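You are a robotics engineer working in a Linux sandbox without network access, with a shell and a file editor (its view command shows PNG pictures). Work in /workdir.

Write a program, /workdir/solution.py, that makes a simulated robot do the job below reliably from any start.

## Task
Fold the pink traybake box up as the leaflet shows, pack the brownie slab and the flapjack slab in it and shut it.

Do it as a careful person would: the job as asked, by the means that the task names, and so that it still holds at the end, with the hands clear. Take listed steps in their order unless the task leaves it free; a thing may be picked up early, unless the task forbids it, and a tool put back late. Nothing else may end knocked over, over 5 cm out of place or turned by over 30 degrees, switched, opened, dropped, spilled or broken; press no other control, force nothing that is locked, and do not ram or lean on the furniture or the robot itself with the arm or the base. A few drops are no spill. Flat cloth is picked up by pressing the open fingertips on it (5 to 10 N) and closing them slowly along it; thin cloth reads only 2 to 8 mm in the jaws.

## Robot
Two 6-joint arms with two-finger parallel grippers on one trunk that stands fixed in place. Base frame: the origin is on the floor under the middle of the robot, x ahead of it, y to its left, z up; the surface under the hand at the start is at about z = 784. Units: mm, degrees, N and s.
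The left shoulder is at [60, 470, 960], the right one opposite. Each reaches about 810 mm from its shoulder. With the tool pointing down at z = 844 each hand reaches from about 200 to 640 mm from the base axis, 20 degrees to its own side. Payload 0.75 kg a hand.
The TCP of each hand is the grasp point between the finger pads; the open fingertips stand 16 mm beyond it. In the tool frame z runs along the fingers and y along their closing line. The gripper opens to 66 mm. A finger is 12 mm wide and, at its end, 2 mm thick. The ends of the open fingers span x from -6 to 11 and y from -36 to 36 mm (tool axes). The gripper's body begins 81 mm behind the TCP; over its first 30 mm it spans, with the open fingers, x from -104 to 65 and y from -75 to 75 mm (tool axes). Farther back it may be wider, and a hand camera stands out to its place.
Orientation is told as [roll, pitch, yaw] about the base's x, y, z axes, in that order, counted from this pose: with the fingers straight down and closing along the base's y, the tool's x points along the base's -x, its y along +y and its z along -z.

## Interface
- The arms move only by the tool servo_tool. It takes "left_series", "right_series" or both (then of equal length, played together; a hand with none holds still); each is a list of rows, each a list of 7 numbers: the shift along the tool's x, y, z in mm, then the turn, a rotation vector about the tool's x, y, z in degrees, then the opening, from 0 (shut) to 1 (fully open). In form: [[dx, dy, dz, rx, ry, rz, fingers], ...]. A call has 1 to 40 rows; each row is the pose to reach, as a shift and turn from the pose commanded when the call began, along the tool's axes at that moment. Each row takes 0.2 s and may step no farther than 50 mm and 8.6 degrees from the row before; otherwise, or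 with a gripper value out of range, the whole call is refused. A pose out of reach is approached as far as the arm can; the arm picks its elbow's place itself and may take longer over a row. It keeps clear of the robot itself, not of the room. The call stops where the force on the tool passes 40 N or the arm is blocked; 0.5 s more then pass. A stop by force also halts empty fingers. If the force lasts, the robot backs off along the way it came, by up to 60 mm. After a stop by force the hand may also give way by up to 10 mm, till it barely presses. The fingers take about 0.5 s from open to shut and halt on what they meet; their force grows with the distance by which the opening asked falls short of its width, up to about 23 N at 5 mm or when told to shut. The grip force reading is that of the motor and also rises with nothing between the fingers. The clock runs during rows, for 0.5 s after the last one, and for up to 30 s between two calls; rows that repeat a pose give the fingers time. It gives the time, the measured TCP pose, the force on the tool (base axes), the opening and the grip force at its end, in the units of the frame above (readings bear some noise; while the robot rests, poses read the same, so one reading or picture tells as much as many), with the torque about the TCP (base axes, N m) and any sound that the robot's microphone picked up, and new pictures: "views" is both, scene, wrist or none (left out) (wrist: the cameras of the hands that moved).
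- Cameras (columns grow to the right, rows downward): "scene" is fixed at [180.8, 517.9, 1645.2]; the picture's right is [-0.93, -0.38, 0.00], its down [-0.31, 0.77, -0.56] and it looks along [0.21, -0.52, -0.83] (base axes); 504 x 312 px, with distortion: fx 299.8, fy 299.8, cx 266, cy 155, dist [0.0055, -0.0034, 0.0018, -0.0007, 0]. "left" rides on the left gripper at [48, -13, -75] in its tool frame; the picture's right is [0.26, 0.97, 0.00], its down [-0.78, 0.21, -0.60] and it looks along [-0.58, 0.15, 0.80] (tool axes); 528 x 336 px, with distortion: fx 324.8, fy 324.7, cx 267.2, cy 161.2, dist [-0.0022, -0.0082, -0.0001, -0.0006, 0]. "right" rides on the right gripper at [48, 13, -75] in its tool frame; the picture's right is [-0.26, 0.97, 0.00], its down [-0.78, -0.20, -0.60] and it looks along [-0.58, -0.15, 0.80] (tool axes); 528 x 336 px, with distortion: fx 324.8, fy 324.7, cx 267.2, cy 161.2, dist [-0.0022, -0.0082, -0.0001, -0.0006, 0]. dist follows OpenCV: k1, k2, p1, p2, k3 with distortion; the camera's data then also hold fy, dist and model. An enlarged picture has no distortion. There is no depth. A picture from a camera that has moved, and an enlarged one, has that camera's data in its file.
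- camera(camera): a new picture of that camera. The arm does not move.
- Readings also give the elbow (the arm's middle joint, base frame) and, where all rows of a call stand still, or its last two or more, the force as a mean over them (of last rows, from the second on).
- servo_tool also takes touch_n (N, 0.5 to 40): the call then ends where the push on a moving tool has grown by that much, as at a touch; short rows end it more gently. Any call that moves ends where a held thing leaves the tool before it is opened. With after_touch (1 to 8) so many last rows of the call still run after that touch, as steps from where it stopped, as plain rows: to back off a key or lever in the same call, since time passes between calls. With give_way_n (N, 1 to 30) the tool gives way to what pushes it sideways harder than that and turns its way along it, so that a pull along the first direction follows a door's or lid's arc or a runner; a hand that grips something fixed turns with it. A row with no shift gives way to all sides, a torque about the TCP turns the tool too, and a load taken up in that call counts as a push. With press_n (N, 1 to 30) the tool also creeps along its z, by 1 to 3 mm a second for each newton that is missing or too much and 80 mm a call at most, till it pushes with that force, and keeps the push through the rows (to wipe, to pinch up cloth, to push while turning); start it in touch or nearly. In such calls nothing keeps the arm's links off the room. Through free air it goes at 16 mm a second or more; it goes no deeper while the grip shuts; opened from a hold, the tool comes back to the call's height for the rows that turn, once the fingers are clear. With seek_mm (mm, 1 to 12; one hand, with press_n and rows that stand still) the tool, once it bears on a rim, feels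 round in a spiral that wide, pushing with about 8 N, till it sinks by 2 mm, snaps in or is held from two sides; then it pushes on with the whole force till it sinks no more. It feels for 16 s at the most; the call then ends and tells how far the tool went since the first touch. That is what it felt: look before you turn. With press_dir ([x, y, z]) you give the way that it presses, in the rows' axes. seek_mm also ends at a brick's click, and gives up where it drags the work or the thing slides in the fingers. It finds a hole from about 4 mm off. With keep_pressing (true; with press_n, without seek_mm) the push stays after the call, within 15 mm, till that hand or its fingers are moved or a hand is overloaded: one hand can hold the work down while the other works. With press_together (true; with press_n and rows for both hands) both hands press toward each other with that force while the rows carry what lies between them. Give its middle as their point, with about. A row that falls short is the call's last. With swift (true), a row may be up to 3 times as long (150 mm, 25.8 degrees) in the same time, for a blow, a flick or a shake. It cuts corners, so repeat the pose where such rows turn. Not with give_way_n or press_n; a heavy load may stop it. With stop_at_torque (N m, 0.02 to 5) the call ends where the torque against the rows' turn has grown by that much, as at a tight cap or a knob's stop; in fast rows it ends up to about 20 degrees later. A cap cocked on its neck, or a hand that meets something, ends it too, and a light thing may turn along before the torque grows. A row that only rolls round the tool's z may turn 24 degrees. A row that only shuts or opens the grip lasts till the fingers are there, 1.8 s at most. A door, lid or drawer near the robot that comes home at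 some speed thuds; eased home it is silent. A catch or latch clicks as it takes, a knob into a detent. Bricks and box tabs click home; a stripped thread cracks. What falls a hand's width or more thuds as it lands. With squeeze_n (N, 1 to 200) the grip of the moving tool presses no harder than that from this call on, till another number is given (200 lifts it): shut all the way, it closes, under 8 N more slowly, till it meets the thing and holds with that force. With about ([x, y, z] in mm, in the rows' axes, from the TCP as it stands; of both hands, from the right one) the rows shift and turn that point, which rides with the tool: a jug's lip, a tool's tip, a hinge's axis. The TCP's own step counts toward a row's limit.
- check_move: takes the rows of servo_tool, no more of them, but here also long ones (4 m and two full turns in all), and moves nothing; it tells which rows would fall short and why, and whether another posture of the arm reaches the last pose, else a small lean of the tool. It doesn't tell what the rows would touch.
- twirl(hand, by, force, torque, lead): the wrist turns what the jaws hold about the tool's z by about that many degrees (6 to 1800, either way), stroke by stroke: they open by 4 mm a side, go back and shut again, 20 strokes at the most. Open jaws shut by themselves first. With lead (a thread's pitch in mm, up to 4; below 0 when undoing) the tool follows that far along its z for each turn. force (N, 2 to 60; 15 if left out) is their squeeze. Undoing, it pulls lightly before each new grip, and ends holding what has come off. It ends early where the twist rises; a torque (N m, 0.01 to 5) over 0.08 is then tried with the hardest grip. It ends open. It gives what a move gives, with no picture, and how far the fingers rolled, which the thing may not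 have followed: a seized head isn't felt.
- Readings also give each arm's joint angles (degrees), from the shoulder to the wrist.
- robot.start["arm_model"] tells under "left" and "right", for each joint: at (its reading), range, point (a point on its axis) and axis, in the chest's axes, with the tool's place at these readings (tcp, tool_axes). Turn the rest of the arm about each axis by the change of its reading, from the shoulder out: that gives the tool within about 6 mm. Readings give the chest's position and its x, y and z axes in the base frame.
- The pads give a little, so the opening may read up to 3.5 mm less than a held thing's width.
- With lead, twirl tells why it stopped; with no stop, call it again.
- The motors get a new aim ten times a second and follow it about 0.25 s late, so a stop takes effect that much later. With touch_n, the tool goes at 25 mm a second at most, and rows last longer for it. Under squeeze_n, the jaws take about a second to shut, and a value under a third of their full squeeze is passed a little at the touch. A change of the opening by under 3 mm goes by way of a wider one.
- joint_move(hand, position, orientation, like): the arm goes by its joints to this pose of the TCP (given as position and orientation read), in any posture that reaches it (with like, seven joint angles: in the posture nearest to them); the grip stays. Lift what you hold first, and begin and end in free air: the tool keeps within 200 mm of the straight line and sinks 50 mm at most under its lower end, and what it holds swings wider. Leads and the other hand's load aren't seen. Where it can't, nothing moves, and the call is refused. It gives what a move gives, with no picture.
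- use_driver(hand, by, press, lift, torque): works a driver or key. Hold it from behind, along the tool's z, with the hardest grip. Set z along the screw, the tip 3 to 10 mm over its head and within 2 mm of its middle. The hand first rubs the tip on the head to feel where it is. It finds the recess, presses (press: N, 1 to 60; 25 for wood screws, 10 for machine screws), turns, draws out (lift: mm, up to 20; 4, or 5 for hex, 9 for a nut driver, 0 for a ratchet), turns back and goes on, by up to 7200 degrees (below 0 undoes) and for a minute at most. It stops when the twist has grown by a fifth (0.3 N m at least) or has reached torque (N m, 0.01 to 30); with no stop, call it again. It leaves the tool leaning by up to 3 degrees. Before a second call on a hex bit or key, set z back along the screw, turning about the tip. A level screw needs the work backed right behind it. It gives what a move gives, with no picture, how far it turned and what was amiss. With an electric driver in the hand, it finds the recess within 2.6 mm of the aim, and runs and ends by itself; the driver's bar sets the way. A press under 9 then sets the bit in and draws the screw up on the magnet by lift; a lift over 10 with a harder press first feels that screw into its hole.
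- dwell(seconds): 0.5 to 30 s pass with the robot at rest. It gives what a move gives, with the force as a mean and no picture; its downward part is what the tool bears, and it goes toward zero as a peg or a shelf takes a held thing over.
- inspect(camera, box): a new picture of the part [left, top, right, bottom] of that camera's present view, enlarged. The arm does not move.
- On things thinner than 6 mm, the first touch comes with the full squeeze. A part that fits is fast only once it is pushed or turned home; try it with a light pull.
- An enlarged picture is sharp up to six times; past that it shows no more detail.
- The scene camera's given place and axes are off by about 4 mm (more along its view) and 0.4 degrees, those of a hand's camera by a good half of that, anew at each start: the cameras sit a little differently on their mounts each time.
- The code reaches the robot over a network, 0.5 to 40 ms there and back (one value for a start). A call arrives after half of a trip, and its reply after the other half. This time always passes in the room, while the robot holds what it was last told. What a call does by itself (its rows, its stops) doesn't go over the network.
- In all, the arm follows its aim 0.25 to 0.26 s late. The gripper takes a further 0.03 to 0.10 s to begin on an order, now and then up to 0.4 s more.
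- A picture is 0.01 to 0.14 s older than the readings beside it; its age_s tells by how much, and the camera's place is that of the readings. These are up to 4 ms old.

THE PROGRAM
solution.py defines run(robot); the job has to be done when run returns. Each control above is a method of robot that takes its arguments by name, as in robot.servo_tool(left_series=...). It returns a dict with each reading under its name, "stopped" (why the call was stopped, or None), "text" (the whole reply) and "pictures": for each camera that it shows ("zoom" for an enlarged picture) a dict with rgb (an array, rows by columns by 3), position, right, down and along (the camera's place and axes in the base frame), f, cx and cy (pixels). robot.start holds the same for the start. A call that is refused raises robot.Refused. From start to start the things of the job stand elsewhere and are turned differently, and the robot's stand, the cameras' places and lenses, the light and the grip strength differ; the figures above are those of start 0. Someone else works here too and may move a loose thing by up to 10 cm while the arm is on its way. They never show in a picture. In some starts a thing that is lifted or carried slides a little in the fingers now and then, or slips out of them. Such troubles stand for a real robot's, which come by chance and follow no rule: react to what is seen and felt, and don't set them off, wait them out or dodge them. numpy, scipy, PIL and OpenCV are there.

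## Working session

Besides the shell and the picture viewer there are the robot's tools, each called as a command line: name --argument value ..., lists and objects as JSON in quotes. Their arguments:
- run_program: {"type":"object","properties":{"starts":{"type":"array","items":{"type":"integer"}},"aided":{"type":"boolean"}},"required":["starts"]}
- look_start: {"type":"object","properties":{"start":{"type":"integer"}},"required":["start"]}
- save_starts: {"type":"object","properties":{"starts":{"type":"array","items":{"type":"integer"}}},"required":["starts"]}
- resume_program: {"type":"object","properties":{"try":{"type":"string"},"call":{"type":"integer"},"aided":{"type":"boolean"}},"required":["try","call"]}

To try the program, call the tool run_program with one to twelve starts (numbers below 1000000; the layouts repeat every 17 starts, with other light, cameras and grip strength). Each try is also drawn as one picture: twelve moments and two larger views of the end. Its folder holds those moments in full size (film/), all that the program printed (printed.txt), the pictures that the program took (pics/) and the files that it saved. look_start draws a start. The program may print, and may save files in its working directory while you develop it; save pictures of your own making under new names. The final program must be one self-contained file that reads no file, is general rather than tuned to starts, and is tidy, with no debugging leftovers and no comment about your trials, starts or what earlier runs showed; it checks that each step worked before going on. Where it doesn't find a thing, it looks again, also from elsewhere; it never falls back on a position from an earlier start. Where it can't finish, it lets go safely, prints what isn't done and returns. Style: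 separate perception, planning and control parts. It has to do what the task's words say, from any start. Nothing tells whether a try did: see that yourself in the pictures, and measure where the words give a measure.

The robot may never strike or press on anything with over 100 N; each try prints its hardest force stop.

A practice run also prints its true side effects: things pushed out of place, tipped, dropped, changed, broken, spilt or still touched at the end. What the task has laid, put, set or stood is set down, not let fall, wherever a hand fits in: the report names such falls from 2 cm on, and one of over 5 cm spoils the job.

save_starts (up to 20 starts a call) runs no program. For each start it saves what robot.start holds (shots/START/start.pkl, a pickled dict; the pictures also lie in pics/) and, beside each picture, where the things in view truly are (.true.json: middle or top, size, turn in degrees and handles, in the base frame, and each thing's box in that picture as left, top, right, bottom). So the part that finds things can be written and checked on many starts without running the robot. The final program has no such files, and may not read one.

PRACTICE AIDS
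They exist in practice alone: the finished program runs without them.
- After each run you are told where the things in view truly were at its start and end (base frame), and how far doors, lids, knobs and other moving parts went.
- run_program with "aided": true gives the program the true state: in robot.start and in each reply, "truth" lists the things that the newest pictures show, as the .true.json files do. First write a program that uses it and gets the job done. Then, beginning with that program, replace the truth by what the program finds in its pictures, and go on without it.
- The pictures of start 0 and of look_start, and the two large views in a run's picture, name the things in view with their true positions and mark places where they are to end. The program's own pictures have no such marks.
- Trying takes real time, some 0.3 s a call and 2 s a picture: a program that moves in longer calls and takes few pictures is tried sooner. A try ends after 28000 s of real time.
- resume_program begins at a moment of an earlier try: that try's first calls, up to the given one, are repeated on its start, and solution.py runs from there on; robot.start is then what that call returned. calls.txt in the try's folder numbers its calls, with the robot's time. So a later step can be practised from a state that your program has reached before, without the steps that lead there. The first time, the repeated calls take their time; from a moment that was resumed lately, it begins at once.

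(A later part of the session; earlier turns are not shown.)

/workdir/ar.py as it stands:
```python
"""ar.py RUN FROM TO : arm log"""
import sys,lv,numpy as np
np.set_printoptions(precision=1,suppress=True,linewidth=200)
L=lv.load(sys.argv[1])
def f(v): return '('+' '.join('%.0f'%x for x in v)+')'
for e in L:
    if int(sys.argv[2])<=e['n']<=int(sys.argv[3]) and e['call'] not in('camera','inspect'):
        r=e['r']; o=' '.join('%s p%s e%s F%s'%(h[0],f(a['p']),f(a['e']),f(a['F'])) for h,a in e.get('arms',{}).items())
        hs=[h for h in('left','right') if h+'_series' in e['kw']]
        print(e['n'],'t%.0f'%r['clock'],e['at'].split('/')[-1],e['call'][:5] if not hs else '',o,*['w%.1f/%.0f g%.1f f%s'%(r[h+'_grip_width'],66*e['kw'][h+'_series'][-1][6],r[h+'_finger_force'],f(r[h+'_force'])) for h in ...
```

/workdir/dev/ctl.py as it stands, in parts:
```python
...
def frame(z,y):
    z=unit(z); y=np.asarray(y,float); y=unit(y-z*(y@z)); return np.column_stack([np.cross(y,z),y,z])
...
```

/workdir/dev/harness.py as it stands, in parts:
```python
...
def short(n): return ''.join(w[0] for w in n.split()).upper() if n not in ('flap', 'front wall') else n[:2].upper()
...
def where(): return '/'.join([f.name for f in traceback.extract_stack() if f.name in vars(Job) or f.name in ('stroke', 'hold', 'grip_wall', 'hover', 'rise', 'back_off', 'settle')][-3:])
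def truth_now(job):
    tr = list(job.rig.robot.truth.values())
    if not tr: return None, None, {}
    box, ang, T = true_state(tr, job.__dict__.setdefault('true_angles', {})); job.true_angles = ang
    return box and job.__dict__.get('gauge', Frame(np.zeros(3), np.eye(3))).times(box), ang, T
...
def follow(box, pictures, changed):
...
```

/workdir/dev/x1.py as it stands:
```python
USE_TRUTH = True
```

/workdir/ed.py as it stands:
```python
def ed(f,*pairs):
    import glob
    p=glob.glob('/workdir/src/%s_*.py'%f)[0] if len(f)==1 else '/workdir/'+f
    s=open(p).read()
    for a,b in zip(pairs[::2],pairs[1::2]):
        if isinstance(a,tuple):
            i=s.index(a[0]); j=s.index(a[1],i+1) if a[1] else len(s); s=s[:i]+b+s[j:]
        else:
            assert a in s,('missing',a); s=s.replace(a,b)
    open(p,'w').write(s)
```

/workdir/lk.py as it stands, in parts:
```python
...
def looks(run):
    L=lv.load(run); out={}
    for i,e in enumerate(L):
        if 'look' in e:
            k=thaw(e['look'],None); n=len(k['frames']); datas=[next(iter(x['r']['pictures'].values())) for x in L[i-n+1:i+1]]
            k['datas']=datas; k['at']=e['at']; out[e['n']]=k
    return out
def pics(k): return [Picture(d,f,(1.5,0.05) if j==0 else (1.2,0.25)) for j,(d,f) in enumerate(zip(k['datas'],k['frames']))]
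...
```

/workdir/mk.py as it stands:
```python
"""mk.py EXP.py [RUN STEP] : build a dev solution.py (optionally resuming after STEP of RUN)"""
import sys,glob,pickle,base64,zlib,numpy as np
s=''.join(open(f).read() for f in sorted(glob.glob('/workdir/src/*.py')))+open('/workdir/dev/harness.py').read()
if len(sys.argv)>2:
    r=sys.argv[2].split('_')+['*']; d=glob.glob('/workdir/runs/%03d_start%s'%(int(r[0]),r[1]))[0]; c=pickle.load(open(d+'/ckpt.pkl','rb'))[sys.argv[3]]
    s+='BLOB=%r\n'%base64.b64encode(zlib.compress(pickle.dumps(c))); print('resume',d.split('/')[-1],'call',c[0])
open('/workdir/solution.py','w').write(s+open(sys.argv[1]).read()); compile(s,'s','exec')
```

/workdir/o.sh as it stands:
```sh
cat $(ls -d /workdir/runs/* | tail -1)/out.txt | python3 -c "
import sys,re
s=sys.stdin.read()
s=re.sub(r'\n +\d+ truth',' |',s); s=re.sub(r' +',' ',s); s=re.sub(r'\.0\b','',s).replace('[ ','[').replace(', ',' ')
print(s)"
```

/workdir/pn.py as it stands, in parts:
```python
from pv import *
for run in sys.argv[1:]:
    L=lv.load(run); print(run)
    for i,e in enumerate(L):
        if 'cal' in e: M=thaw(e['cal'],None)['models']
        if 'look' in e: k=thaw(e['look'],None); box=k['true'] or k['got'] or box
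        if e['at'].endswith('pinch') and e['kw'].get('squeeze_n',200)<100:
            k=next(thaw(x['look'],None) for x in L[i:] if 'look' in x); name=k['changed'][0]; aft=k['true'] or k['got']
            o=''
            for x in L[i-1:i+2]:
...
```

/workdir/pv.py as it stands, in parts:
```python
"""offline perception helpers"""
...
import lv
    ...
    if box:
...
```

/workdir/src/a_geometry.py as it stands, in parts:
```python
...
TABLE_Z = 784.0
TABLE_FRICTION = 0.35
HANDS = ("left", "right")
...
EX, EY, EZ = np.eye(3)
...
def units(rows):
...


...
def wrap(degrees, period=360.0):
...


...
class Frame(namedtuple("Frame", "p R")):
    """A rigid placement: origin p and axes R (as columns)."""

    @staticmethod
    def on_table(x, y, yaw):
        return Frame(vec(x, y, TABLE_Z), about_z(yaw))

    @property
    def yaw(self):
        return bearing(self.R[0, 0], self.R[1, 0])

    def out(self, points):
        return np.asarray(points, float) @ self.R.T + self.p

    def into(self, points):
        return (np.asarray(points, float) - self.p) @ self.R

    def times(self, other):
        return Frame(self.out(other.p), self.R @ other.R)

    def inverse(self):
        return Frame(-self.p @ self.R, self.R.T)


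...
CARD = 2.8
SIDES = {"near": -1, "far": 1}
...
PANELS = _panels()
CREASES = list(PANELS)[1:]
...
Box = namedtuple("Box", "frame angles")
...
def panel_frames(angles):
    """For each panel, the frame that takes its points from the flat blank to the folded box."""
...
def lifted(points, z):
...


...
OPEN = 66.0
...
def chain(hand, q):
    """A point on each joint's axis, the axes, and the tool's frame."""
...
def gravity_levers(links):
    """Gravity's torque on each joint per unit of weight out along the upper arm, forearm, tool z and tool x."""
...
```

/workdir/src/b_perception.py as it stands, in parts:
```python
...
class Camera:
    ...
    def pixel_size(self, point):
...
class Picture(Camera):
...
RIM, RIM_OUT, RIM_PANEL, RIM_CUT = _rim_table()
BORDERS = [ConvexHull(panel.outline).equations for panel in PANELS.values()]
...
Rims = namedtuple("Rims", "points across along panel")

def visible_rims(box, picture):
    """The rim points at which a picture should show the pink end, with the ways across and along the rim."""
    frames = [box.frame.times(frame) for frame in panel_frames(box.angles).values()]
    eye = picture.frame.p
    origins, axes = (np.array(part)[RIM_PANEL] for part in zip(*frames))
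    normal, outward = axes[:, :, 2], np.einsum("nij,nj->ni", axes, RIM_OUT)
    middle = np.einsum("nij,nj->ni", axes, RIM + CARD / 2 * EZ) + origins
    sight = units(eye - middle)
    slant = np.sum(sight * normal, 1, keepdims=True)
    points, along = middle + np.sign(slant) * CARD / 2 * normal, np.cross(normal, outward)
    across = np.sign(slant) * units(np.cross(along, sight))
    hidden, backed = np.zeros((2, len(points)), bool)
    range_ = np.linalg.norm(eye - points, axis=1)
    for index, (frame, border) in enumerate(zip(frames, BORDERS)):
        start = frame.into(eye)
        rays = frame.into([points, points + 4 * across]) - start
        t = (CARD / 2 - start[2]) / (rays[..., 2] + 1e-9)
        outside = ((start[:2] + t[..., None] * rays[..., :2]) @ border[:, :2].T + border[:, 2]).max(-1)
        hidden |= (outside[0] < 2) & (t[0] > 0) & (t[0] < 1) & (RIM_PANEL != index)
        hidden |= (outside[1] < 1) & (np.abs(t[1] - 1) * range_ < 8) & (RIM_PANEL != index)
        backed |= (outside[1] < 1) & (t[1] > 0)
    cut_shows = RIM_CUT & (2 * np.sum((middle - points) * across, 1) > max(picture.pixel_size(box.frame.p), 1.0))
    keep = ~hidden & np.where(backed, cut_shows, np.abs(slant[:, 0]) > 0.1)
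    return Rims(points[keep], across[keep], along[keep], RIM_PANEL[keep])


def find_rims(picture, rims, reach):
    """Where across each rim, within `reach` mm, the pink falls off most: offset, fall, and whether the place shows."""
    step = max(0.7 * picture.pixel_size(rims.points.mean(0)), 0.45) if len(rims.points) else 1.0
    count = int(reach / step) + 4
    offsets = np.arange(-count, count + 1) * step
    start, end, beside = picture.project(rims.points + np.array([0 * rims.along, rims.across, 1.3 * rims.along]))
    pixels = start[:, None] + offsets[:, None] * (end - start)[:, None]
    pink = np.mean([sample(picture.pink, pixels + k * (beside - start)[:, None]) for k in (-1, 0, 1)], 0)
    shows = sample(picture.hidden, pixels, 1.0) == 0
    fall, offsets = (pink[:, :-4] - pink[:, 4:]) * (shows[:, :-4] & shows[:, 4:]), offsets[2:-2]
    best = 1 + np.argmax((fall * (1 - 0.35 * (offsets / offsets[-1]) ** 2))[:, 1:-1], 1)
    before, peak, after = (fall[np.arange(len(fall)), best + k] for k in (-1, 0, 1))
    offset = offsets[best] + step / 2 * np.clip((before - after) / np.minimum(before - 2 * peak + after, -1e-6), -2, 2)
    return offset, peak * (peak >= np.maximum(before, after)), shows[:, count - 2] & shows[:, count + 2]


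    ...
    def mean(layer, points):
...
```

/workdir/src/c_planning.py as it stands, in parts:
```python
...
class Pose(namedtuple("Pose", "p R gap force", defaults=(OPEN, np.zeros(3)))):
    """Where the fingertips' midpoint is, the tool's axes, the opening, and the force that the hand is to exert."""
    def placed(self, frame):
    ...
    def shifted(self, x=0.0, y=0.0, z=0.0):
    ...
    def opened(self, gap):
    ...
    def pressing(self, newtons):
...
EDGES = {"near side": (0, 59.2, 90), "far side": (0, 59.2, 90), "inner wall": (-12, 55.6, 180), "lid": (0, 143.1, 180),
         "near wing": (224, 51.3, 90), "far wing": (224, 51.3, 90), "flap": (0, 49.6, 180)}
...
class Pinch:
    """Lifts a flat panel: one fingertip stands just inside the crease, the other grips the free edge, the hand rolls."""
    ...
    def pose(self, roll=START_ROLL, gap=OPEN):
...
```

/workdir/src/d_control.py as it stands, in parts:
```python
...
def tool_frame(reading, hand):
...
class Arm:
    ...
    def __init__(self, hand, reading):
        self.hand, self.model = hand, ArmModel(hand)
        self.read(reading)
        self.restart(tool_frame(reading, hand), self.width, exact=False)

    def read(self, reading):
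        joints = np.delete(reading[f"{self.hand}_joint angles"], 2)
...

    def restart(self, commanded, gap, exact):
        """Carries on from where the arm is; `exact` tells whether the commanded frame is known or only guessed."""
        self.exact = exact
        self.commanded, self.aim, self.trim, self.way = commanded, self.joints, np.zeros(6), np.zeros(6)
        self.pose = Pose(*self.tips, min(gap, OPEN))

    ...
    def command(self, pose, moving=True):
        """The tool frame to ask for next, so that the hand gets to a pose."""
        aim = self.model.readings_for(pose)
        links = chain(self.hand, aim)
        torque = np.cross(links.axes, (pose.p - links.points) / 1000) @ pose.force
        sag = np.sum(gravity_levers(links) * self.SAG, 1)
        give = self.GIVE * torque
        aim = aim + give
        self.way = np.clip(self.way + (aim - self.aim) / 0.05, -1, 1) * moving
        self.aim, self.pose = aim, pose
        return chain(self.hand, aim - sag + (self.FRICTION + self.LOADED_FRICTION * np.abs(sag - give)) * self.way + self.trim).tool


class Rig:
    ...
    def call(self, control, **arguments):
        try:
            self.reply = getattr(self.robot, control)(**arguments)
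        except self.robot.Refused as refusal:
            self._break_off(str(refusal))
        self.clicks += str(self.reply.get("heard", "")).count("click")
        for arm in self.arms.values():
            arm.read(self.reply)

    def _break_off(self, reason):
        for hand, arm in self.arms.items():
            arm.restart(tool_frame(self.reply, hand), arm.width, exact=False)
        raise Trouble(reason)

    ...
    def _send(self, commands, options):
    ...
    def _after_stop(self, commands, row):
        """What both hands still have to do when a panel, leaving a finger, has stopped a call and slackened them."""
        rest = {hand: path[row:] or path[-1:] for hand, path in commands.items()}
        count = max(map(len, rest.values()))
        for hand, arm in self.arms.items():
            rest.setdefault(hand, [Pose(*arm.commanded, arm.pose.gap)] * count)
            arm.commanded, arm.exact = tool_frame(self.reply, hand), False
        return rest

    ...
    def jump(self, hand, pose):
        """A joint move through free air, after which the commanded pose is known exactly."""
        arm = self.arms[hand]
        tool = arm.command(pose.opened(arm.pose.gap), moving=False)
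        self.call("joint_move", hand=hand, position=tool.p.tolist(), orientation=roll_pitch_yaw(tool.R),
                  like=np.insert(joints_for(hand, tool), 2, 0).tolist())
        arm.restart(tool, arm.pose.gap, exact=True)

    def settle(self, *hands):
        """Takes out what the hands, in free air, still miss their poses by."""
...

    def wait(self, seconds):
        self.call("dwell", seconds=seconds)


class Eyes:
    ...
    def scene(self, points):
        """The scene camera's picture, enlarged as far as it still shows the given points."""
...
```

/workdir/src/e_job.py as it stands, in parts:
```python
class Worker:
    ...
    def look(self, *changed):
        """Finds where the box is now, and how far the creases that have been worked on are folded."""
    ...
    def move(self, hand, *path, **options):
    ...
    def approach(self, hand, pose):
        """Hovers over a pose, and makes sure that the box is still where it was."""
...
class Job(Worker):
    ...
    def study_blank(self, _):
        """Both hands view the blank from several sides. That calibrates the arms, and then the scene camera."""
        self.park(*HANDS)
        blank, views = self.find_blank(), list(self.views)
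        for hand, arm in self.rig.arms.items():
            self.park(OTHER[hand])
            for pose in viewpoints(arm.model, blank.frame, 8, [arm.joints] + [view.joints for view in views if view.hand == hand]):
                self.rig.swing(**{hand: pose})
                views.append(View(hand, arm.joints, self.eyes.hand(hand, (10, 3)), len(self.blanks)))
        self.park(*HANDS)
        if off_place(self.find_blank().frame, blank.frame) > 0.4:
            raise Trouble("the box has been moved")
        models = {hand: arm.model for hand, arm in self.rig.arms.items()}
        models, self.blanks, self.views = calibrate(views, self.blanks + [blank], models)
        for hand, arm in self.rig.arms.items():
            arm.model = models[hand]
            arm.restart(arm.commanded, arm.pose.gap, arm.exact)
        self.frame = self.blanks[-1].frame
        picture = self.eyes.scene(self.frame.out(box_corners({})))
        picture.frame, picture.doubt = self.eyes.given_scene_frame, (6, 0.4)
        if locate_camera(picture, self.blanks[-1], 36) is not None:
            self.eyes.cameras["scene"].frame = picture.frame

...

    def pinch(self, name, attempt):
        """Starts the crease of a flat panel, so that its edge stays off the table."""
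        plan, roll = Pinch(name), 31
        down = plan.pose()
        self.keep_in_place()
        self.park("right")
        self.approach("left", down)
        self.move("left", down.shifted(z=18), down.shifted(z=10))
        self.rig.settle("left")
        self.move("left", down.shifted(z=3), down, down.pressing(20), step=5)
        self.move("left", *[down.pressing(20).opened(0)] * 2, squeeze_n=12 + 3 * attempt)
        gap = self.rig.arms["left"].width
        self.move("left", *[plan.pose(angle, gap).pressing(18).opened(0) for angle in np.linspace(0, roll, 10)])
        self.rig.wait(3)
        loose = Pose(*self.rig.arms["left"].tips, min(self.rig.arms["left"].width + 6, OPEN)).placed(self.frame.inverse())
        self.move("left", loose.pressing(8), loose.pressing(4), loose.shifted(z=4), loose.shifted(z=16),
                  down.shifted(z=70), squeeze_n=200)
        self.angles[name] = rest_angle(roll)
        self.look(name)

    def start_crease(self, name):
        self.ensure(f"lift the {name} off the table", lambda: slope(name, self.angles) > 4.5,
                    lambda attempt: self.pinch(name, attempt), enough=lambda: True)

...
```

View /workdir/pics/m.png

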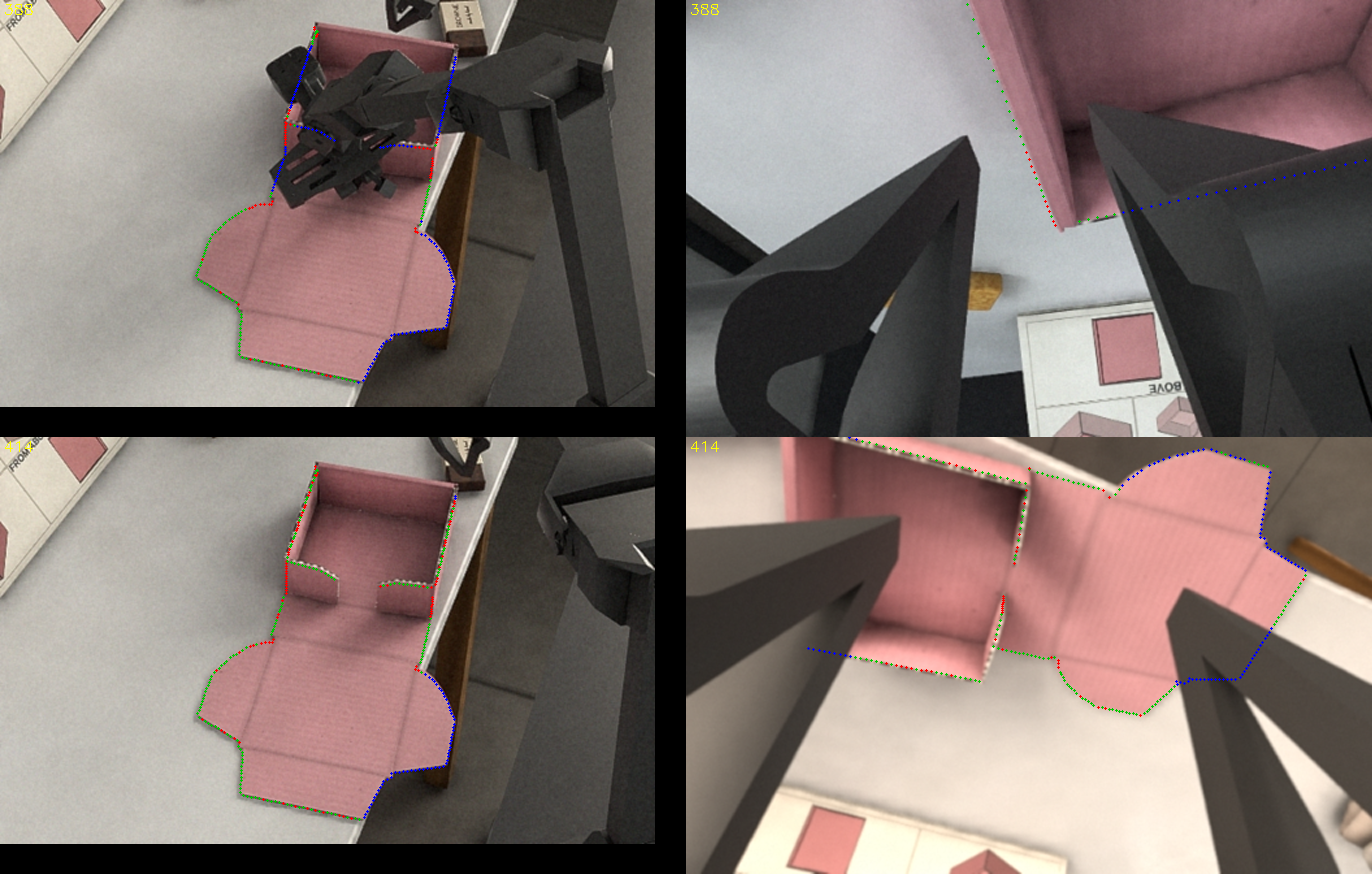

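```bash
cd /workdir && python3 - <<'E'
from ed import ed
ed('a','TABLE_FRICTION = 0.35','TABLE_FRICTION = 0.58')
ed('d','''        self.restart(tool_frame(reading, hand), self.width, exact=False)

    def read''','''        self.restart(self.width)

    def read''',
('    def restart(self','    @property'),'''    def restart(self, gap, commanded=None):
        """Carries on from where the arm is. After a stop the commanded frame isn't known exactly."""
        self.exact = commanded is not None
        self.commanded = commanded or chain(self.hand, self.joints - self.sag(chain(self.hand, self.joints))).tool
        self.aim, self.trim, self.way = self.joints, np.zeros(6), np.zeros(6)
        self.pose = Pose(*self.tips, min(gap, OPEN))

    def sag(self, links):
        return np.sum(gravity_levers(links) * self.SAG, 1)

''',
'''        sag = np.sum(gravity_levers(links) * self.SAG, 1)
        give = self.GIVE * torque
''','''        sag, give = self.sag(links), self.GIVE * torque
''',
'''        for hand, arm in self.arms.items():
            arm.restart(tool_frame(self.reply, hand), arm.width, exact=False)
''','''        for arm in self.arms.values():
            arm.restart(arm.pose.gap if self.carrying else arm.width)
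''',
'''            arm.commanded, arm.exact = tool_frame(self.reply, hand), False
''','''            goal = arm.pose, arm.aim
            arm.restart(arm.width)
            arm.pose, arm.aim = goal
''',
'arm.restart(tool, arm.pose.gap, exact=True)','arm.restart(arm.pose.gap, tool)',
'''    def wait(self''','''    def release(self, hand, by):
        """Opens the jaws, at rest, by so much more than what they hold; only then is their full force allowed again."""
        arm = self.arms[hand]
        arm.pose, self.carrying = arm.pose.opened(min(arm.width + by, OPEN)), False
        for options in ({}, {"squeeze_n": 200}):
            self._send({hand: [Pose(*arm.commanded, arm.pose.gap)]}, options)

    def wait(self''')
ed('e','arm.restart(arm.commanded, arm.pose.gap, arm.exact)','arm.restart(arm.pose.gap)',
'''        loose = Pose(*self.rig.arms["left"].tips, min(self.rig.arms["left"].width + 6, OPEN)).placed(self.frame.inverse())
        self.move("left", loose.pressing(8), loose.pressing(4), loose.shifted(z=4), loose.shifted(z=16),
                  down.shifted(z=70), squeeze_n=200)
''','''        self.move("left", self.pose("left").pressing(5))
        self.rig.release("left", 6)
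        loose = self.pose("left").pressing(0)
        self.move("left", loose.shifted(z=4), loose.shifted(z=16), down.shifted(z=70))
''',
'''    def pinch(self, name, attempt):''','''    PRESS, SQUEEZE, ROLL = 20, 12, 31

    def pinch(self, name, attempt):''','Pinch(name), 31','Pinch(name), self.ROLL','down.pressing(20)','down.pressing(self.PRESS)','squeeze_n=12 + 3','squeeze_n=self.SQUEEZE + 3','.pressing(18).opened(0)','.pressing(self.PRESS - 2).opened(0)',
'*[down.pressing(self.PRESS).opened(0)] * 2','down.pressing(self.PRESS).opened(0)')
open('dev/x1.py','w').write('''USE_TRUTH = True
def exp(job):
    for s,sx in SIDES.items():
        EDGES[s+' side']=(0,59.2,-90)
    job.pinch('far side',0); job.pinch('near side',0)
    EDGES['far wing']=(224,51.3,-90)
    job.pinch('far wing',0)
STEPS=[exp]
''')
E
python3 mk.py dev/x1.py 45_19 square_up
```

```text
resume 045_start19 call 150
```

resume_program --try "045_start19" --call 150 --aided true

```text
start 19: the program ran to its end; ended at 346 s after 49 calls; force stops 0; side effects: none; picture: runs/046_start19/film.png
truly, at the start (base frame, mm): pink traybake box middle [366.0, 107.0, 785.0], turned 7.0 degrees; brownie slab middle [354.0, -156.0, 793.0], turned 9.0 degrees; pink traybake box inside top [366.0, 109.0, 787.0], turned 7.0 degrees; flapjack slab middle [516.0, -170.0, 793.0], turned -22.0 degrees; pink traybake box inner wall middle [388.0, -63.0, 785.0], turned to -0.0 degrees (shut 90.0, open 0.0); pink traybake box wall top middle [384.0, -31.0, 785.0], turned to -0.0 degrees (shut 90.0, open 0.0); pink traybake box left front ear middle [269.0, -9.0, 785.0], turned to -0.0 degrees (shut 90.0, open 0.0); pink traybake box front wall middle [380.0, 2.0, 785.0], turned to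 -0.0 degrees (shut 90.0, open 0.0); pink traybake box right front ear middle [489.0, 20.0, 785.0], turned to -0.0 degrees (shut 90.0, open 0.0); pink traybake box left side middle [256.0, 93.0, 785.0], turned to -0.0 degrees (shut 90.0, open 0.0); pink traybake box back wall middle [353.0, 213.0, 785.0], turned to -0.0 degrees (shut 90.0, open 0.0); pink traybake box left back ear middle [243.0, 195.0, 785.0], turned to 0.0 degrees (shut 90.0, open 0.0); pink traybake box right side middle [476.0, 121.0, 785.0], turned to -0.0 degrees (shut 90.0, open 0.0); pink traybake box lid middle [340.0, 313.0, 785.0], turned to 0.0 degrees (shut 90.0, open 0.0); pink traybake box right back ear middle [463.0, 223.0, 785.0], turned to 0.0 degrees (shut 90.0, open 0.0); pink traybake box left lid wing middle [241.0, 304.0, 785.0], turned to 0.0 degrees (shut 90.0, open 0.0)
truly, at the end (base frame, mm): pink traybake box middle [401.0, 178.0, 785.0], turned 1.0 degrees; brownie slab middle [354.0, -156.0, 793.0], turned 9.0 degrees; pink traybake box inside top [401.0, 180.0, 787.0], turned 1.0 degrees; flapjack slab middle [516.0, -170.0, 793.0], turned -22.0 degrees; pink traybake box right lid wing middle [496.0, 391.0, 787.0], turned to 6.2 degrees (shut 90.0, open 0.0); pink traybake box lid middle [397.0, 385.0, 785.0], turned to 0.0 degrees (shut 90.0, open 0.0); pink traybake box right back ear middle [509.0, 283.0, 792.0], turned to 0.1 degrees (shut 90.0, open 0.0); pink traybake box lid flap middle [394.0, 481.0, 785.0], turned to 0.3 degrees (shut 90.0, open 0.0); pink traybake box back wall middle [399.0, 284.0, 785.0], turned to -0.0 degrees (shut 90.0, open 0.0); pink traybake box left lid wing middle [297.0, 386.0, 785.0], turned to 0.2 degrees (shut 90.0, open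 0.0); pink traybake box right side middle [512.0, 180.0, 792.0], turned to 13.8 degrees (shut 90.0, open 0.0); pink traybake box left back ear middle [289.0, 278.0, 792.0], turned to 0.1 degrees (shut 90.0, open 0.0); pink traybake box left side middle [291.0, 175.0, 792.0], turned to 13.8 degrees (shut 90.0, open 0.0); pink traybake box right front ear middle [514.0, 78.0, 792.0], turned to 0.1 degrees (shut 90.0, open 0.0); bundled apron middle [418.0, 752.0, 844.0], turned -82.0 degrees; pink traybake box front wall middle [404.0, 72.0, 785.0], turned to 0.0 degrees (shut 90.0, open 0.0)
truly, parts that move: pink traybake box inner wall turns from 90 (shut) to 0 (open) degrees: -0 at the start, -0 to -0 on the way, -0 at the end; pink traybake box wall top turns from 90 (shut) to 0 (open) degrees: -0 at the start, -0 to 0.7 on the way, 0.6 at the end; pink traybake box left front ear turns from 90 (shut) to 0 (open) degrees: -0 at the start, -0 to 0.1 on the way, 0.1 at the end; pink traybake box front wall turns from 90 (shut) to 0 (open) degrees: -0 at the start, -0.1 to 0.2 on the way, 0 at the end; pink traybake box right front ear turns from 90 (shut) to 0 (open) degrees: -0 at the start, -0 to 0.1 on the way, 0.1 at the end; pink traybake box left side turns from 90 (shut) to 0 (open) degrees: -0 at the start, -0 to 33.4 on the way, 13.8 at the end; pink traybake box back wall turns from 90 (shut) to 0 (open) degrees: -0 at the start, -0.1 to 0.1 on the way, -0 at the end; pink traybake box left back ear turns from 90 (shut) to 0 (open) degrees: 0 at the start, 0 to 0.2 on the way, 0.1 at the end
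```

```bash
cd /workdir; sed -i "s/    L=lv.load(run); print(run)/    L=sum((lv.load(r) for r in run.split('+')),[]); print(run)/" pn.py; python3 pn.py 45_19+46 | tail -3; python3 ar.py 46 150 170
```

```text
159 FS  | roll177.8 in(64.6 0.8) out(-1.1  3.4) w65.8 | roll177.5 in(58.9 0.6) out(-0.3  3.1) w59.2 | roll-149.1 in(48.6 32.7) out( 0.5  3.9) w56.1 0->14 d-1 STOP
176 NS  | roll177.5 in(62.7 -0.3) out(-3.2  2.6) w66.0 | roll177.5 in(59.9 -0.3) out( 0.2  2.3) w59.8 | roll-149.4 in(51.0 32.3) out( 2.6  3.7) w56.2 0->14 d-1 
191 FW  | roll177.6 in(58.4 0.6) out(-6.1  3.3) w64.6 | roll177.5 in(53.5 0.9) out(-3.1  3.3) w56.7 | roll-151.0 in(18.2 11.1) out( 6.2  4.4) w13.7 0->6 d5 
151 t249 hover   w66.0/66 g0.0 f(-4 1 -1)  
152 t251 hover   w66.0/66 g0.2 f(-7 3 -0)  
153 t252 hover  l p(111 0 68) e(-0 0 2) F(0 0 0) w66.0/66 g0.0 f(-5 4 -2)  
156 t254 pinch  l p(110 0 11) e(-1 0 0) F(0 0 0) w66.0/66 g0.1 f(-5 2 -1)  
157 t255 settle  l p(111 -0 11) e(0 -0 -0) F(0 0 0) w66.0/66 g0.0 f(-1 1 -1)  
158 t257 pinch  l p(112 -0 2) e(1 -0 1) F(0 0 -20) w65.8/66 g0.1 f(6 -4 18)  
159 t268 pinch  l p(110 -1 2) e(-1 -1 0) F(0 0 -20) w59.2/0 g10.6 f(-2 -1 21) 12 
160 t271 pinch  l p(105 1 18) e(-2 1 0) F(0 0 -18) w56.1/0 g11.0 f(1 -2 18)  
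161 t275 pinch dwell   
162 t276 pinch   w36.1/0 g0.1 f(2 -2 1)  stopped in row 4 (left hand): the held thing left the tool; 
163 t277 pinch  l p(105 1 16) e(-1 1 -2) F(0 0 -5) w16.2/0 g0.1 f(-2 1 2) w66.0/66 g0.0 f(0 -1 0)  
164 t278 pinch   w21.9/22 g0.1 f(1 -0 1)  
165 t278 pinch   w21.9/22 g0.1 f(1 -2 1) 200 
166 t281 pinch  l p(111 2 71) e(0 2 -1) F(0 0 0) w65.8/66 g0.1 f(-6 4 -2)  
169 t283 hover joint   
170 t286 hover  l p(-110 -0 64) e(1 -0 -1) F(0 0 0) w65.8/66 g0.1 f(0 -1 -1)  
```

```bash
cd /workdir && cat > dev/x1.py <<'E'
USE_TRUTH = True
def pin(job,name,press=20,squeeze=12,start=-2.5,shift=0,angles=(0,4,8,12,16,20,25,31)):
    plan=Pinch(name); plan.foot=plan.foot+shift*plan.outward; down=plan.pose(start); A=job.rig.arms['left']
    job.approach('left',down); job.move('left',down.shifted(z=18),down.shifted(z=10)); job.rig.settle('left')
    job.move('left',down.shifted(z=3),down,down.pressing(press),step=5)
    job.move('left',down.pressing(press).opened(35),squeeze_n=squeeze); gap=A.width
    def rep(a):
        job.eyes.scene(job.frame.out(lifted(PANELS[name].outline,0)*1.3)); b,ang,T=truth_now(job); t=(b or job.frame).inverse().times(A.tips)
        y=t.R[:,1]*-plan.inner_side; inn=t.p-y*A.width/2; out=t.p+y*A.width/2; h=PANELS[name].hinge
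        print('%.0f:%.1f w%.1f in%.1f out%.1f|'%(a,ang[name],A.width,(inn-h)@plan.outward,np.hypot((out-h)@plan.outward,out[2])),end=' ')
    print(name,end=' '); rep(start)
    for a in angles:
        job.move('left',plan.pose(a,gap).pressing(press-2).opened(35)); rep(a)
    print(); job.rig.release('left',6); loose=job.pose('left').pressing(0); job.move('left',loose,loose.shifted(z=4),loose.shifted(z=16),down.shifted(z=70))
    job.angles[name]=12; job.look(name)
def exp(job):
    pin(job,'far side'); pin(job,'near side'); pin(job,'far wing',press=28,squeeze=10)
STEPS=[exp]
E
python3 mk.py dev/x1.py 45_19 square_up
```

```text
resume 045_start19 call 150
```

resume_program --try "045_start19" --call 150 --aided true

```text
start 19: the program ran to its end; ended at 339 s after 89 calls; force stops 0; side effects: none; picture: runs/047_start19/film.png
truly, at the start (base frame, mm): pink traybake box middle [366.0, 107.0, 785.0], turned 7.0 degrees; brownie slab middle [354.0, -156.0, 793.0], turned 9.0 degrees; pink traybake box inside top [366.0, 109.0, 787.0], turned 7.0 degrees; flapjack slab middle [516.0, -170.0, 793.0], turned -22.0 degrees; pink traybake box inner wall middle [388.0, -63.0, 785.0], turned to -0.0 degrees (shut 90.0, open 0.0); pink traybake box wall top middle [384.0, -31.0, 785.0], turned to -0.0 degrees (shut 90.0, open 0.0); pink traybake box left front ear middle [269.0, -9.0, 785.0], turned to -0.0 degrees (shut 90.0, open 0.0); pink traybake box front wall middle [380.0, 2.0, 785.0], turned to -0.0 degrees (shut 90.0, open 0.0); pink traybake box right front ear middle [489.0, 20.0, 785.0], turned to -0.0 degrees (shut 90.0, open 0.0); pink traybake box left side middle [256.0, 93.0, 785.0], turned to -0.0 degrees (shut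 90.0, open 0.0); pink traybake box back wall middle [353.0, 213.0, 785.0], turned to -0.0 degrees (shut 90.0, open 0.0); pink traybake box left back ear middle [243.0, 195.0, 785.0], turned to 0.0 degrees (shut 90.0, open 0.0); pink traybake box right side middle [476.0, 121.0, 785.0], turned to -0.0 degrees (shut 90.0, open 0.0); pink traybake box lid middle [340.0, 313.0, 785.0], turned to 0.0 degrees (shut 90.0, open 0.0); pink traybake box right back ear middle [463.0, 223.0, 785.0], turned to 0.0 degrees (shut 90.0, open 0.0); pink traybake box left lid wing middle [241.0, 304.0, 785.0], turned to 0.0 degrees (shut 90.0, open 0.0)
truly, at the end (base frame, mm): pink traybake box middle [400.0, 174.0, 785.0], turned 2.0 degrees; brownie slab middle [354.0, -156.0, 793.0], turned 9.0 degrees; pink traybake box inside top [400.0, 176.0, 787.0], turned 2.0 degrees; flapjack slab middle [516.0, -170.0, 793.0], turned -22.0 degrees; pink traybake box right lid wing middle [489.0, 389.0, 791.0], turned to 14.3 degrees (shut 90.0, open 0.0); pink traybake box lid middle [391.0, 382.0, 785.0], turned to 0.0 degrees (shut 90.0, open 0.0); pink traybake box right back ear middle [506.0, 282.0, 787.0], turned to 0.1 degrees (shut 90.0, open 0.0); pink traybake box lid flap middle [387.0, 478.0, 785.0], turned to 0.2 degrees (shut 90.0, open 0.0); pink traybake box back wall middle [395.0, 281.0, 785.0], turned to -0.0 degrees (shut 90.0, open 0.0); pink traybake box left lid wing middle [291.0, 381.0, 785.0], turned to 0.4 degrees (shut 90.0, open 0.0); pink traybake box right side middle [511.0, 179.0, 787.0], turned to 3.0 degrees (shut 90.0, open 0.0); pink traybake box left back ear middle [285.0, 272.0, 791.0], turned to 0.1 degrees (shut 90.0, open 0.0); pink traybake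 box left side middle [289.0, 170.0, 791.0], turned to 10.6 degrees (shut 90.0, open 0.0); pink traybake box right front ear middle [515.0, 77.0, 787.0], turned to 0.1 degrees (shut 90.0, open 0.0); pink traybake box front wall middle [404.0, 68.0, 785.0], turned to 0.0 degrees (shut 90.0, open 0.0); bundled apron middle [418.0, 752.0, 844.0], turned -82.0 degrees
truly, parts that move: pink traybake box inner wall turns from 90 (shut) to 0 (open) degrees: -0 at the start, -0 to -0 on the way, -0 at the end; pink traybake box wall top turns from 90 (shut) to 0 (open) degrees: -0 at the start, -0 to 0.7 on the way, 0.6 at the end; pink traybake box left front ear turns from 90 (shut) to 0 (open) degrees: -0 at the start, -0 to 0.1 on the way, 0.1 at the end; pink traybake box front wall turns from 90 (shut) to 0 (open) degrees: -0 at the start, -0 to 0.1 on the way, 0 at the end; pink traybake box right front ear turns from 90 (shut) to 0 (open) degrees: -0 at the start, -0 to 0.1 on the way, 0.1 at the end; pink traybake box left side turns from 90 (shut) to 0 (open) degrees: -0 at the start, -0 to 33 on the way, 10.6 at the end; pink traybake box back wall turns from 90 (shut) to 0 (open) degrees: -0 at the start, -0.1 to 0.1 on the way, -0 at the end; pink traybake box left back ear turns from 90 (shut) to 0 (open) degrees: 0 at the start, 0 to 0.1 on the way, 0.1 at the end
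```

```bash
cd /workdir && ./o.sh
```

```text
== exp 150 t235
far side -2:0 w60.4 in-2.3 out58| 0:2.7 w60.3 in-2.1 out58.3| 4:6.7 w60.1 in-2.2 out58.2| 8:10.9 w60 in-2.1 out58.5| 12:14.8 w59.8 in-2.2 out58.4| 16:17.7 w57.4 in0.5 out58.9| 20:2.9 w34.5 in0.4 out36| 25:2.9 w34 in0.7 out36.1| 31:2.9 w33.6 in0.9 out36.4| 
 181 FS=3
near side -2:0.1 w61 in-3.5 out57.4| 0:2.6 w60.9 in-3.3 out57.6| 4:6.9 w60.8 in-3.1 out57.9| 8:11 w60.6 in-3.1 out58| 12:14.9 w60.4 in-3.1 out58| 16:18.9 w60.1 in-3.1 out57.9| 20:23.3 w59.8 in-3 out58.2| 25:27.2 w56.5 in0.6 out58.5| 31:33 w56.4 in0.6 out58.8| 
 210 NS=11
far wing -2:0.3 w58.6 in-7.8 out50.7| 0:3.5 w58.3 in-8 out50.5| 4:7.9 w58.2 in-7.9 out50.7| 8:12.3 w58 in-7.7 out51| 12:16.8 w57.8 in-8 out50.9| 16:21.1 w57.3 in-7.4 out51.4| 20:25.3 w57 in-7.3 out51.7| 25:31 w56.5 in-7.5 out51.5| 31:36.4 w52.9 in-3.9 out51.9| 
 239 FW=14
== end 239 t339
```

```bash
cd /workdir && python3 - <<'E'
from ed import ed
ed('e','''    PRESS, SQUEEZE, ROLL = 20, 12, 31

''','','Pinch(name), self.ROLL','Pinch(name), 27','down.pressing(self.PRESS).opened(0), squeeze_n=self.SQUEEZE + 3 * attempt','down.pressing(27).opened(35), squeeze_n=10',
'down.pressing(self.PRESS)','down.pressing(27)','.pressing(self.PRESS - 2).opened(0)','.pressing(26).opened(35)',
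'''        self.move("left", self.pose("left").pressing(5))
''','','self.move("left", loose.shifted(z=4),','self.move("left", loose, loose.shifted(z=4),',
'def pinch(self, name, attempt)','def pinch(self, name)','lambda attempt: self.pinch(name, attempt)','lambda _: self.pinch(name)')
ed('b','''hidden |= (outside[0] < 2) & (t[0] > 0) & (t[0] < 1) & (RIM_PANEL != index)''','''hidden |= (outside[0] < 1.5) & (t[0] > 0) & ((1 - t[0]) * range_ > 3) & (RIM_PANEL != index)''')
E
cat > ev.py <<'E'
"""ev.py RUN... : replay the tracker on logged looks, chaining its own estimates"""
from lk import *
from multiprocessing import Pool
import pv
LOCK={'front wall':89.6,'wall top':82,'inner wall':97,'near side':89.5,'far side':89.5,'near front ear':89.6,'far front ear':89.6}
def one(run):
    K=looks(run); out=[]; est=None; last=None; E=[]; t0=time.time(); fixed={}; Q=[]
    for n,k in K.items():
        b=k['box']; T=k['true']
        if est:
            def same(c): return any(x and abs(b.angles[c]-x.angles[c])<1e-6 for x in (last['got'],last['true']))
            b=Box(est.frame if any(x and np.allclose(b.frame.p,x.frame.p) for x in (last['got'],last['true'])) else b.frame,{c:est.angles[c] if same(c) else b.angles[c] for c in CREASES})
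        b.angles.update(fixed); ch=[c for c in k['changed'] if c not in fixed]
        r=follow(b,pics(k),ch); last=k
        if 'roll_front' in k['at'] and ch and T and T.angles['front wall']>88: fixed=LOCK
        if not T: est=r.box if r else b; continue
        if not r: out.append('%d LOST'%n); est=T; continue
        est=r.box; e=np.r_[(est.frame.p-T.frame.p)[:2],2*wrap(est.frame.yaw-T.frame.yaw)]; E.append(e); Q.append(r.matched.sum()/r.shown.sum())
        o=' P%s'%e if np.abs(e).max()>2.5 else ''
        for c in CREASES:
            d=est.angles[c]-T.angles[c]
            if c=='inner wall': d+=est.angles['wall top']-T.angles['wall top']
            if c!='wall top' and (c in ch and abs(d)>(3.5 if T.angles[c]>-5 else 10) or abs(d)>7 and abs(est.angles[c]-b.angles[c])>3): o+=' %s%.0f%+.0f'%(short(c),T.angles[c],d)
            if abs(d)>25: est.angles[c]=T.angles[c]
        if o: out.append('%d%s'%(n,o))
    return '%s n%d rms%s q%.2f/%.2f t%.0f: '%(run,len(K),np.sqrt(np.mean(np.square(E),0)),np.min(Q),np.median(Q),time.time()-t0)+'; '.join(out)
if __name__=='__main__':
    with Pool(2) as p:
        for s in p.map(one,sys.argv[1:],1): print(s)
E
export OMP_NUM_THREADS=1; time python3 ev.py 45_17 45_19 45_21 45_27 45_29 45_33
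```

```text
45_17 n33 rms[0.6 0.6 0.2] q0.72/0.86 t37: 340 IW98-79
45_19 n33 rms[0.5 0.6 0.1] q0.76/0.84 t43: 351 IW98-53
45_21 n35 rms[0.6 1.  0.1] q0.77/0.89 t30: 82 P[0.5 3.7 0.2]; 362 IW97-40
45_27 n37 rms[0.7 1.  0.1] q0.71/0.80 t30: 377 FR90+4 IW97-78
45_29 n39 rms[0.6 0.6 0.2] q0.79/0.89 t30: 382 IW99-82
45_33 n64 rms[0.7 0.9 0.2] q0.67/0.78 t61: 265 P[-3.6 -0.9 -0.2] FS92-5; 388 FR90+4 IW97-65; 629 P[-0.   2.6  0. ]; 684 LOST; 701 FL85-9
real	2m15.282s
user	3m49.093s
sys	0m0.941s
```

```bash
cd /workdir && python3 lk.py 45_33 684 701 -t
```

```text
684 shut/lower_lid ('lid', 'flap') None
   FR prior 91 got None true 90;   WT prior 83 got None true 82;   IW prior 97 got None true 97;   BW prior 90 got None true 90;   L prior 60 got None true 58;   FL prior 58 got None true 59;   NS prior 91 got None true 90;   NW prior 94 got None true 93;   NFE prior 90 got None true 90;   NBE prior 86 got None true 90;   FS prior 91 got None true 91;   FW prior 92 got None true 94;   FFE prior 89 got None true 90;   FBE prior 86 got None true 90;
701 shut/press_lid ('back wall', 'lid', 'flap') (np.int64(272), np.float64(494.0))
   FR prior 90 got 90 true 90;   WT prior 83 got 83 true 82;   IW prior 97 got 97 true 97;   BW prior 90 got 93 true 88;   L prior 90 got 84 true 95;   FL prior 90 got 85 true 85;   NS prior 91 got 91 true 90;   NW prior 94 got 94 true 92;   NFE prior 90 got 90 true 90;   NBE prior 90 got 90 true 90;   FS prior 91 got 91 true 91;   FW prior 92 got 92 true 94;   FFE prior 89 got 89 true 90;   FBE prior 86 got 85 true 90;
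```

View /workdir/pics/m.png

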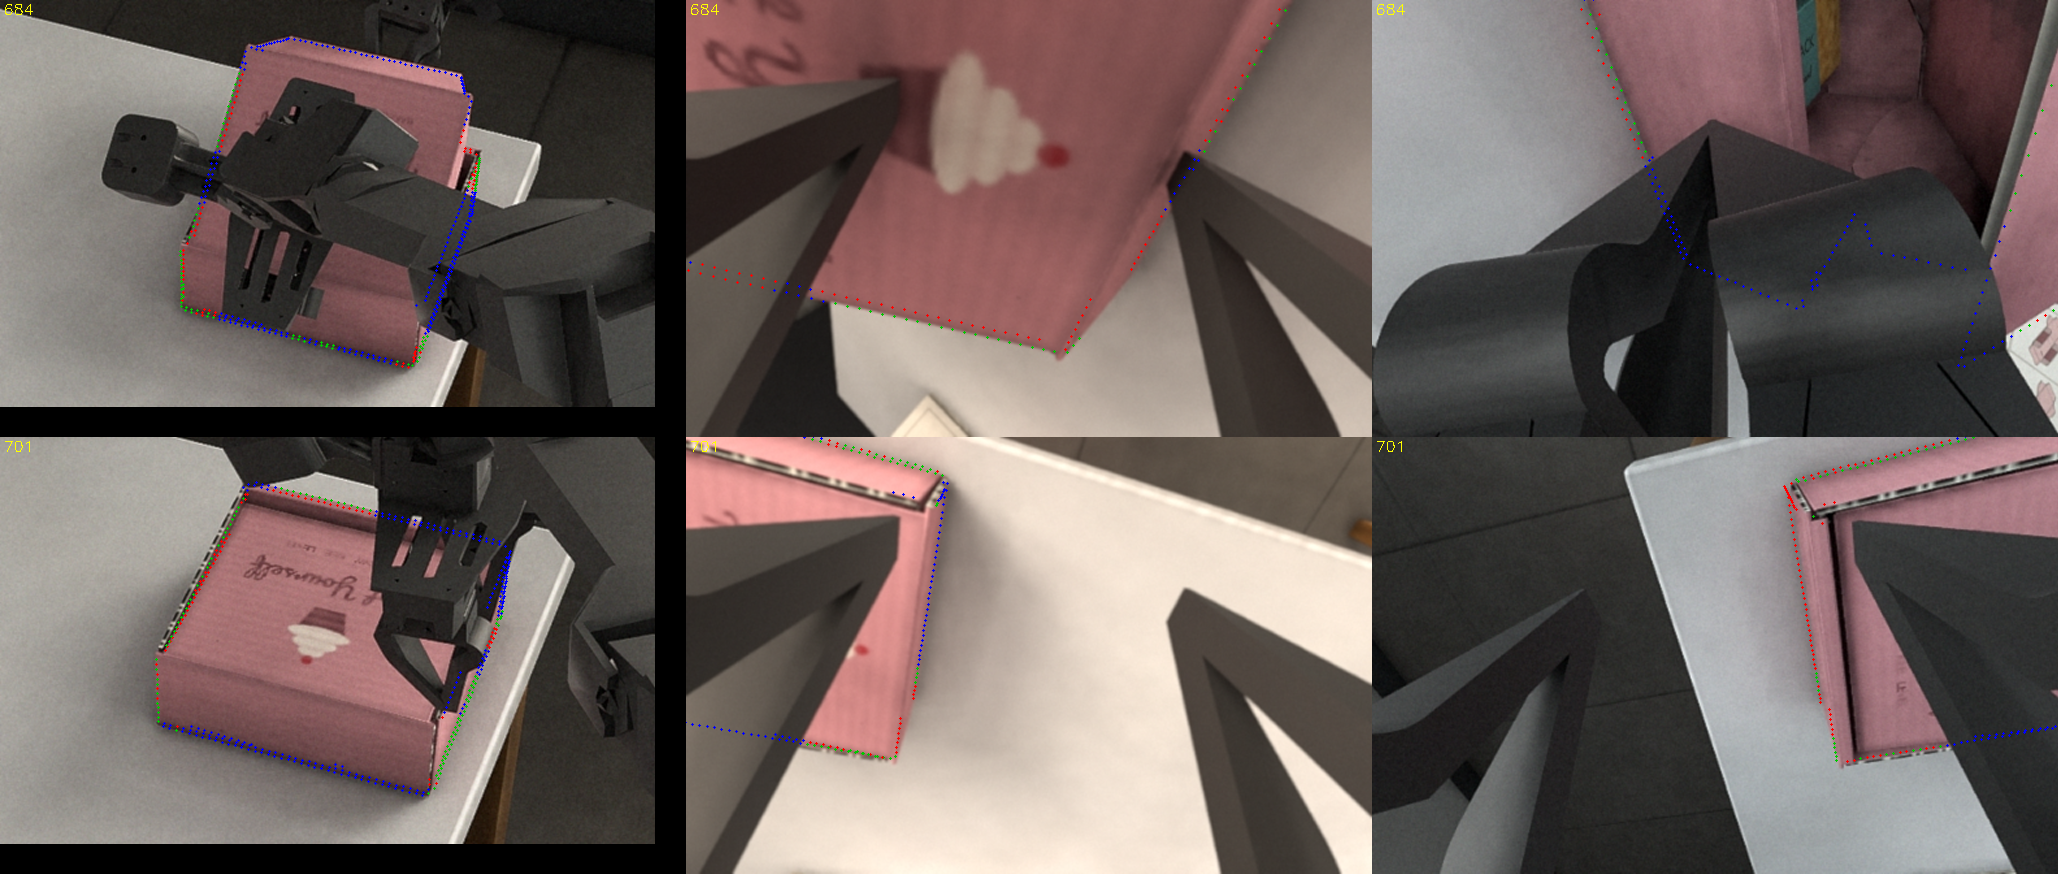

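```bash
cd /workdir && python3 - <<'E'
from ed import ed
ed('b',('def visible_rims','def find_rims'),'''def visible_rims(box, picture):
    """The rim points at which a picture should show the pink end, with the ways across and along the rim."""
    frames = [box.frame.times(frame) for frame in panel_frames(box.angles).values()]
    eye = picture.frame.p
    origins, axes = (np.array(part)[RIM_PANEL] for part in zip(*frames))
    normal, outward = axes[:, :, 2], np.einsum("nij,nj->ni", axes, RIM_OUT)
    middle = np.einsum("nij,nj->ni", axes, RIM + CARD / 2 * EZ) + origins
    sight, distance = units(eye - middle), np.linalg.norm(eye - middle, axis=1)
    slant, along = np.sum(sight * normal, 1, keepdims=True), np.cross(normal, outward)
    across = np.sign(slant) * units(np.cross(along, sight))
    points = middle + CARD / 2 * np.where(RIM_CUT[:, None], np.sign(slant) * normal, across)  # cut edges aren't pink
    hidden, backed = np.zeros((2, len(points)), bool)
    for index, (frame, border) in enumerate(zip(frames, BORDERS)):
        start = frame.into(eye)
        rays = frame.into([points, points + 4 * across]) - start
        t = (CARD / 2 - start[2]) / (rays[..., 2] + 1e-9)
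        outside = ((start[:2] + t[..., None] * rays[..., :2]) @ border[:, :2].T + border[:, 2]).max(-1)
        met, behind = (outside < 1.3) & (t > 0) & (RIM_PANEL != index), (t - 1) * distance
        hidden |= met[0] & (behind[0] < -3) | met[1] & (behind[1] < 8)
        backed |= met[1]
    cut_shows = RIM_CUT & (2 * np.sum((middle - points) * across, 1) > max(picture.pixel_size(box.frame.p), 1.0))
    keep = ~hidden & np.where(backed, cut_shows, np.abs(slant[:, 0]) > 0.1)
    return Rims(points[keep], across[keep], along[keep], RIM_PANEL[keep])


''')
ed('ev.py',"        r=follow(b,pics(k),ch); last=k","""        if WRONG and est and ch and 'roll' not in k['at']: b.angles.update({c:last['true'].angles[c] for c in ch if last['true']})
        r=follow(b,pics(k),ch); last=k""","LOCK=","import os; WRONG=os.environ.get('WRONG')\nLOCK=")
E
export OMP_NUM_THREADS=1; python3 ev.py 45_17 45_33 45_19 45_27 ; WRONG=1 python3 ev.py  45_33 45_19 45_27
```

```text
45_17 n33 rms[0.7 0.6 0.2] q0.75/0.90 t29: 340 IW98-60
45_33 n64 rms[1.1 0.9 0.2] q0.73/0.83 t51: 307 P[ 4.8 -0.6  0.6]; 313 P[ 2.7 -0.1  0.2]; 326 P[ 4.8 -0.4  0.1]; 388 IW97-81; 684 FL59-5; 701 FL85-10
45_19 n33 rms[0.5 0.5 0.1] q0.82/0.89 t27: 351 IW98-54
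45_27 n37 rms[1.  1.  0.1] q0.75/0.86 t27: 300 P[ 2.6 -0.7  0.1]; 377 FR90+6 IW97+10
45_33 n64 rms[1.1 1.  0.2] q0.72/0.83 t50: 307 P[ 4.7 -0.5  0.6]; 313 P[ 2.7 -0.1  0.2]; 326 P[ 4.8 -0.4  0.1]; 388 IW97-62; 660 FBE86-11; 684 FL59-5; 701 P[1.3 2.9 0.1] BW88+4 L95-7 FL85-5 FBE90-11
45_19 n33 rms[0.6 0.5 0.1] q0.70/0.89 t29: 231 FS88+26 FFE-13+11 FBE-13+14; 351 IW98-54
45_27 n37 rms[1.  0.9 0.1] q0.75/0.86 t30: 300 P[ 2.6 -0.7  0.1]; 377 IW97-65
```

```bash
cd /workdir && python3 lk.py 45_33 307
```

```text
307 fold_ears/fold/check_crease ('near side', 'near front ear') (np.int64(418), np.float64(587.0))
   IW prior 10 got 13 true 10;   NS prior 83 got 76 true 77;   NFE prior 91 got 84 true 84;   NBE prior 87 got 85 true 87;   FS prior 80 got 82 true 81;   FFE prior -31 got -28 true -30;   FBE prior 87 got 84 true 86;
```

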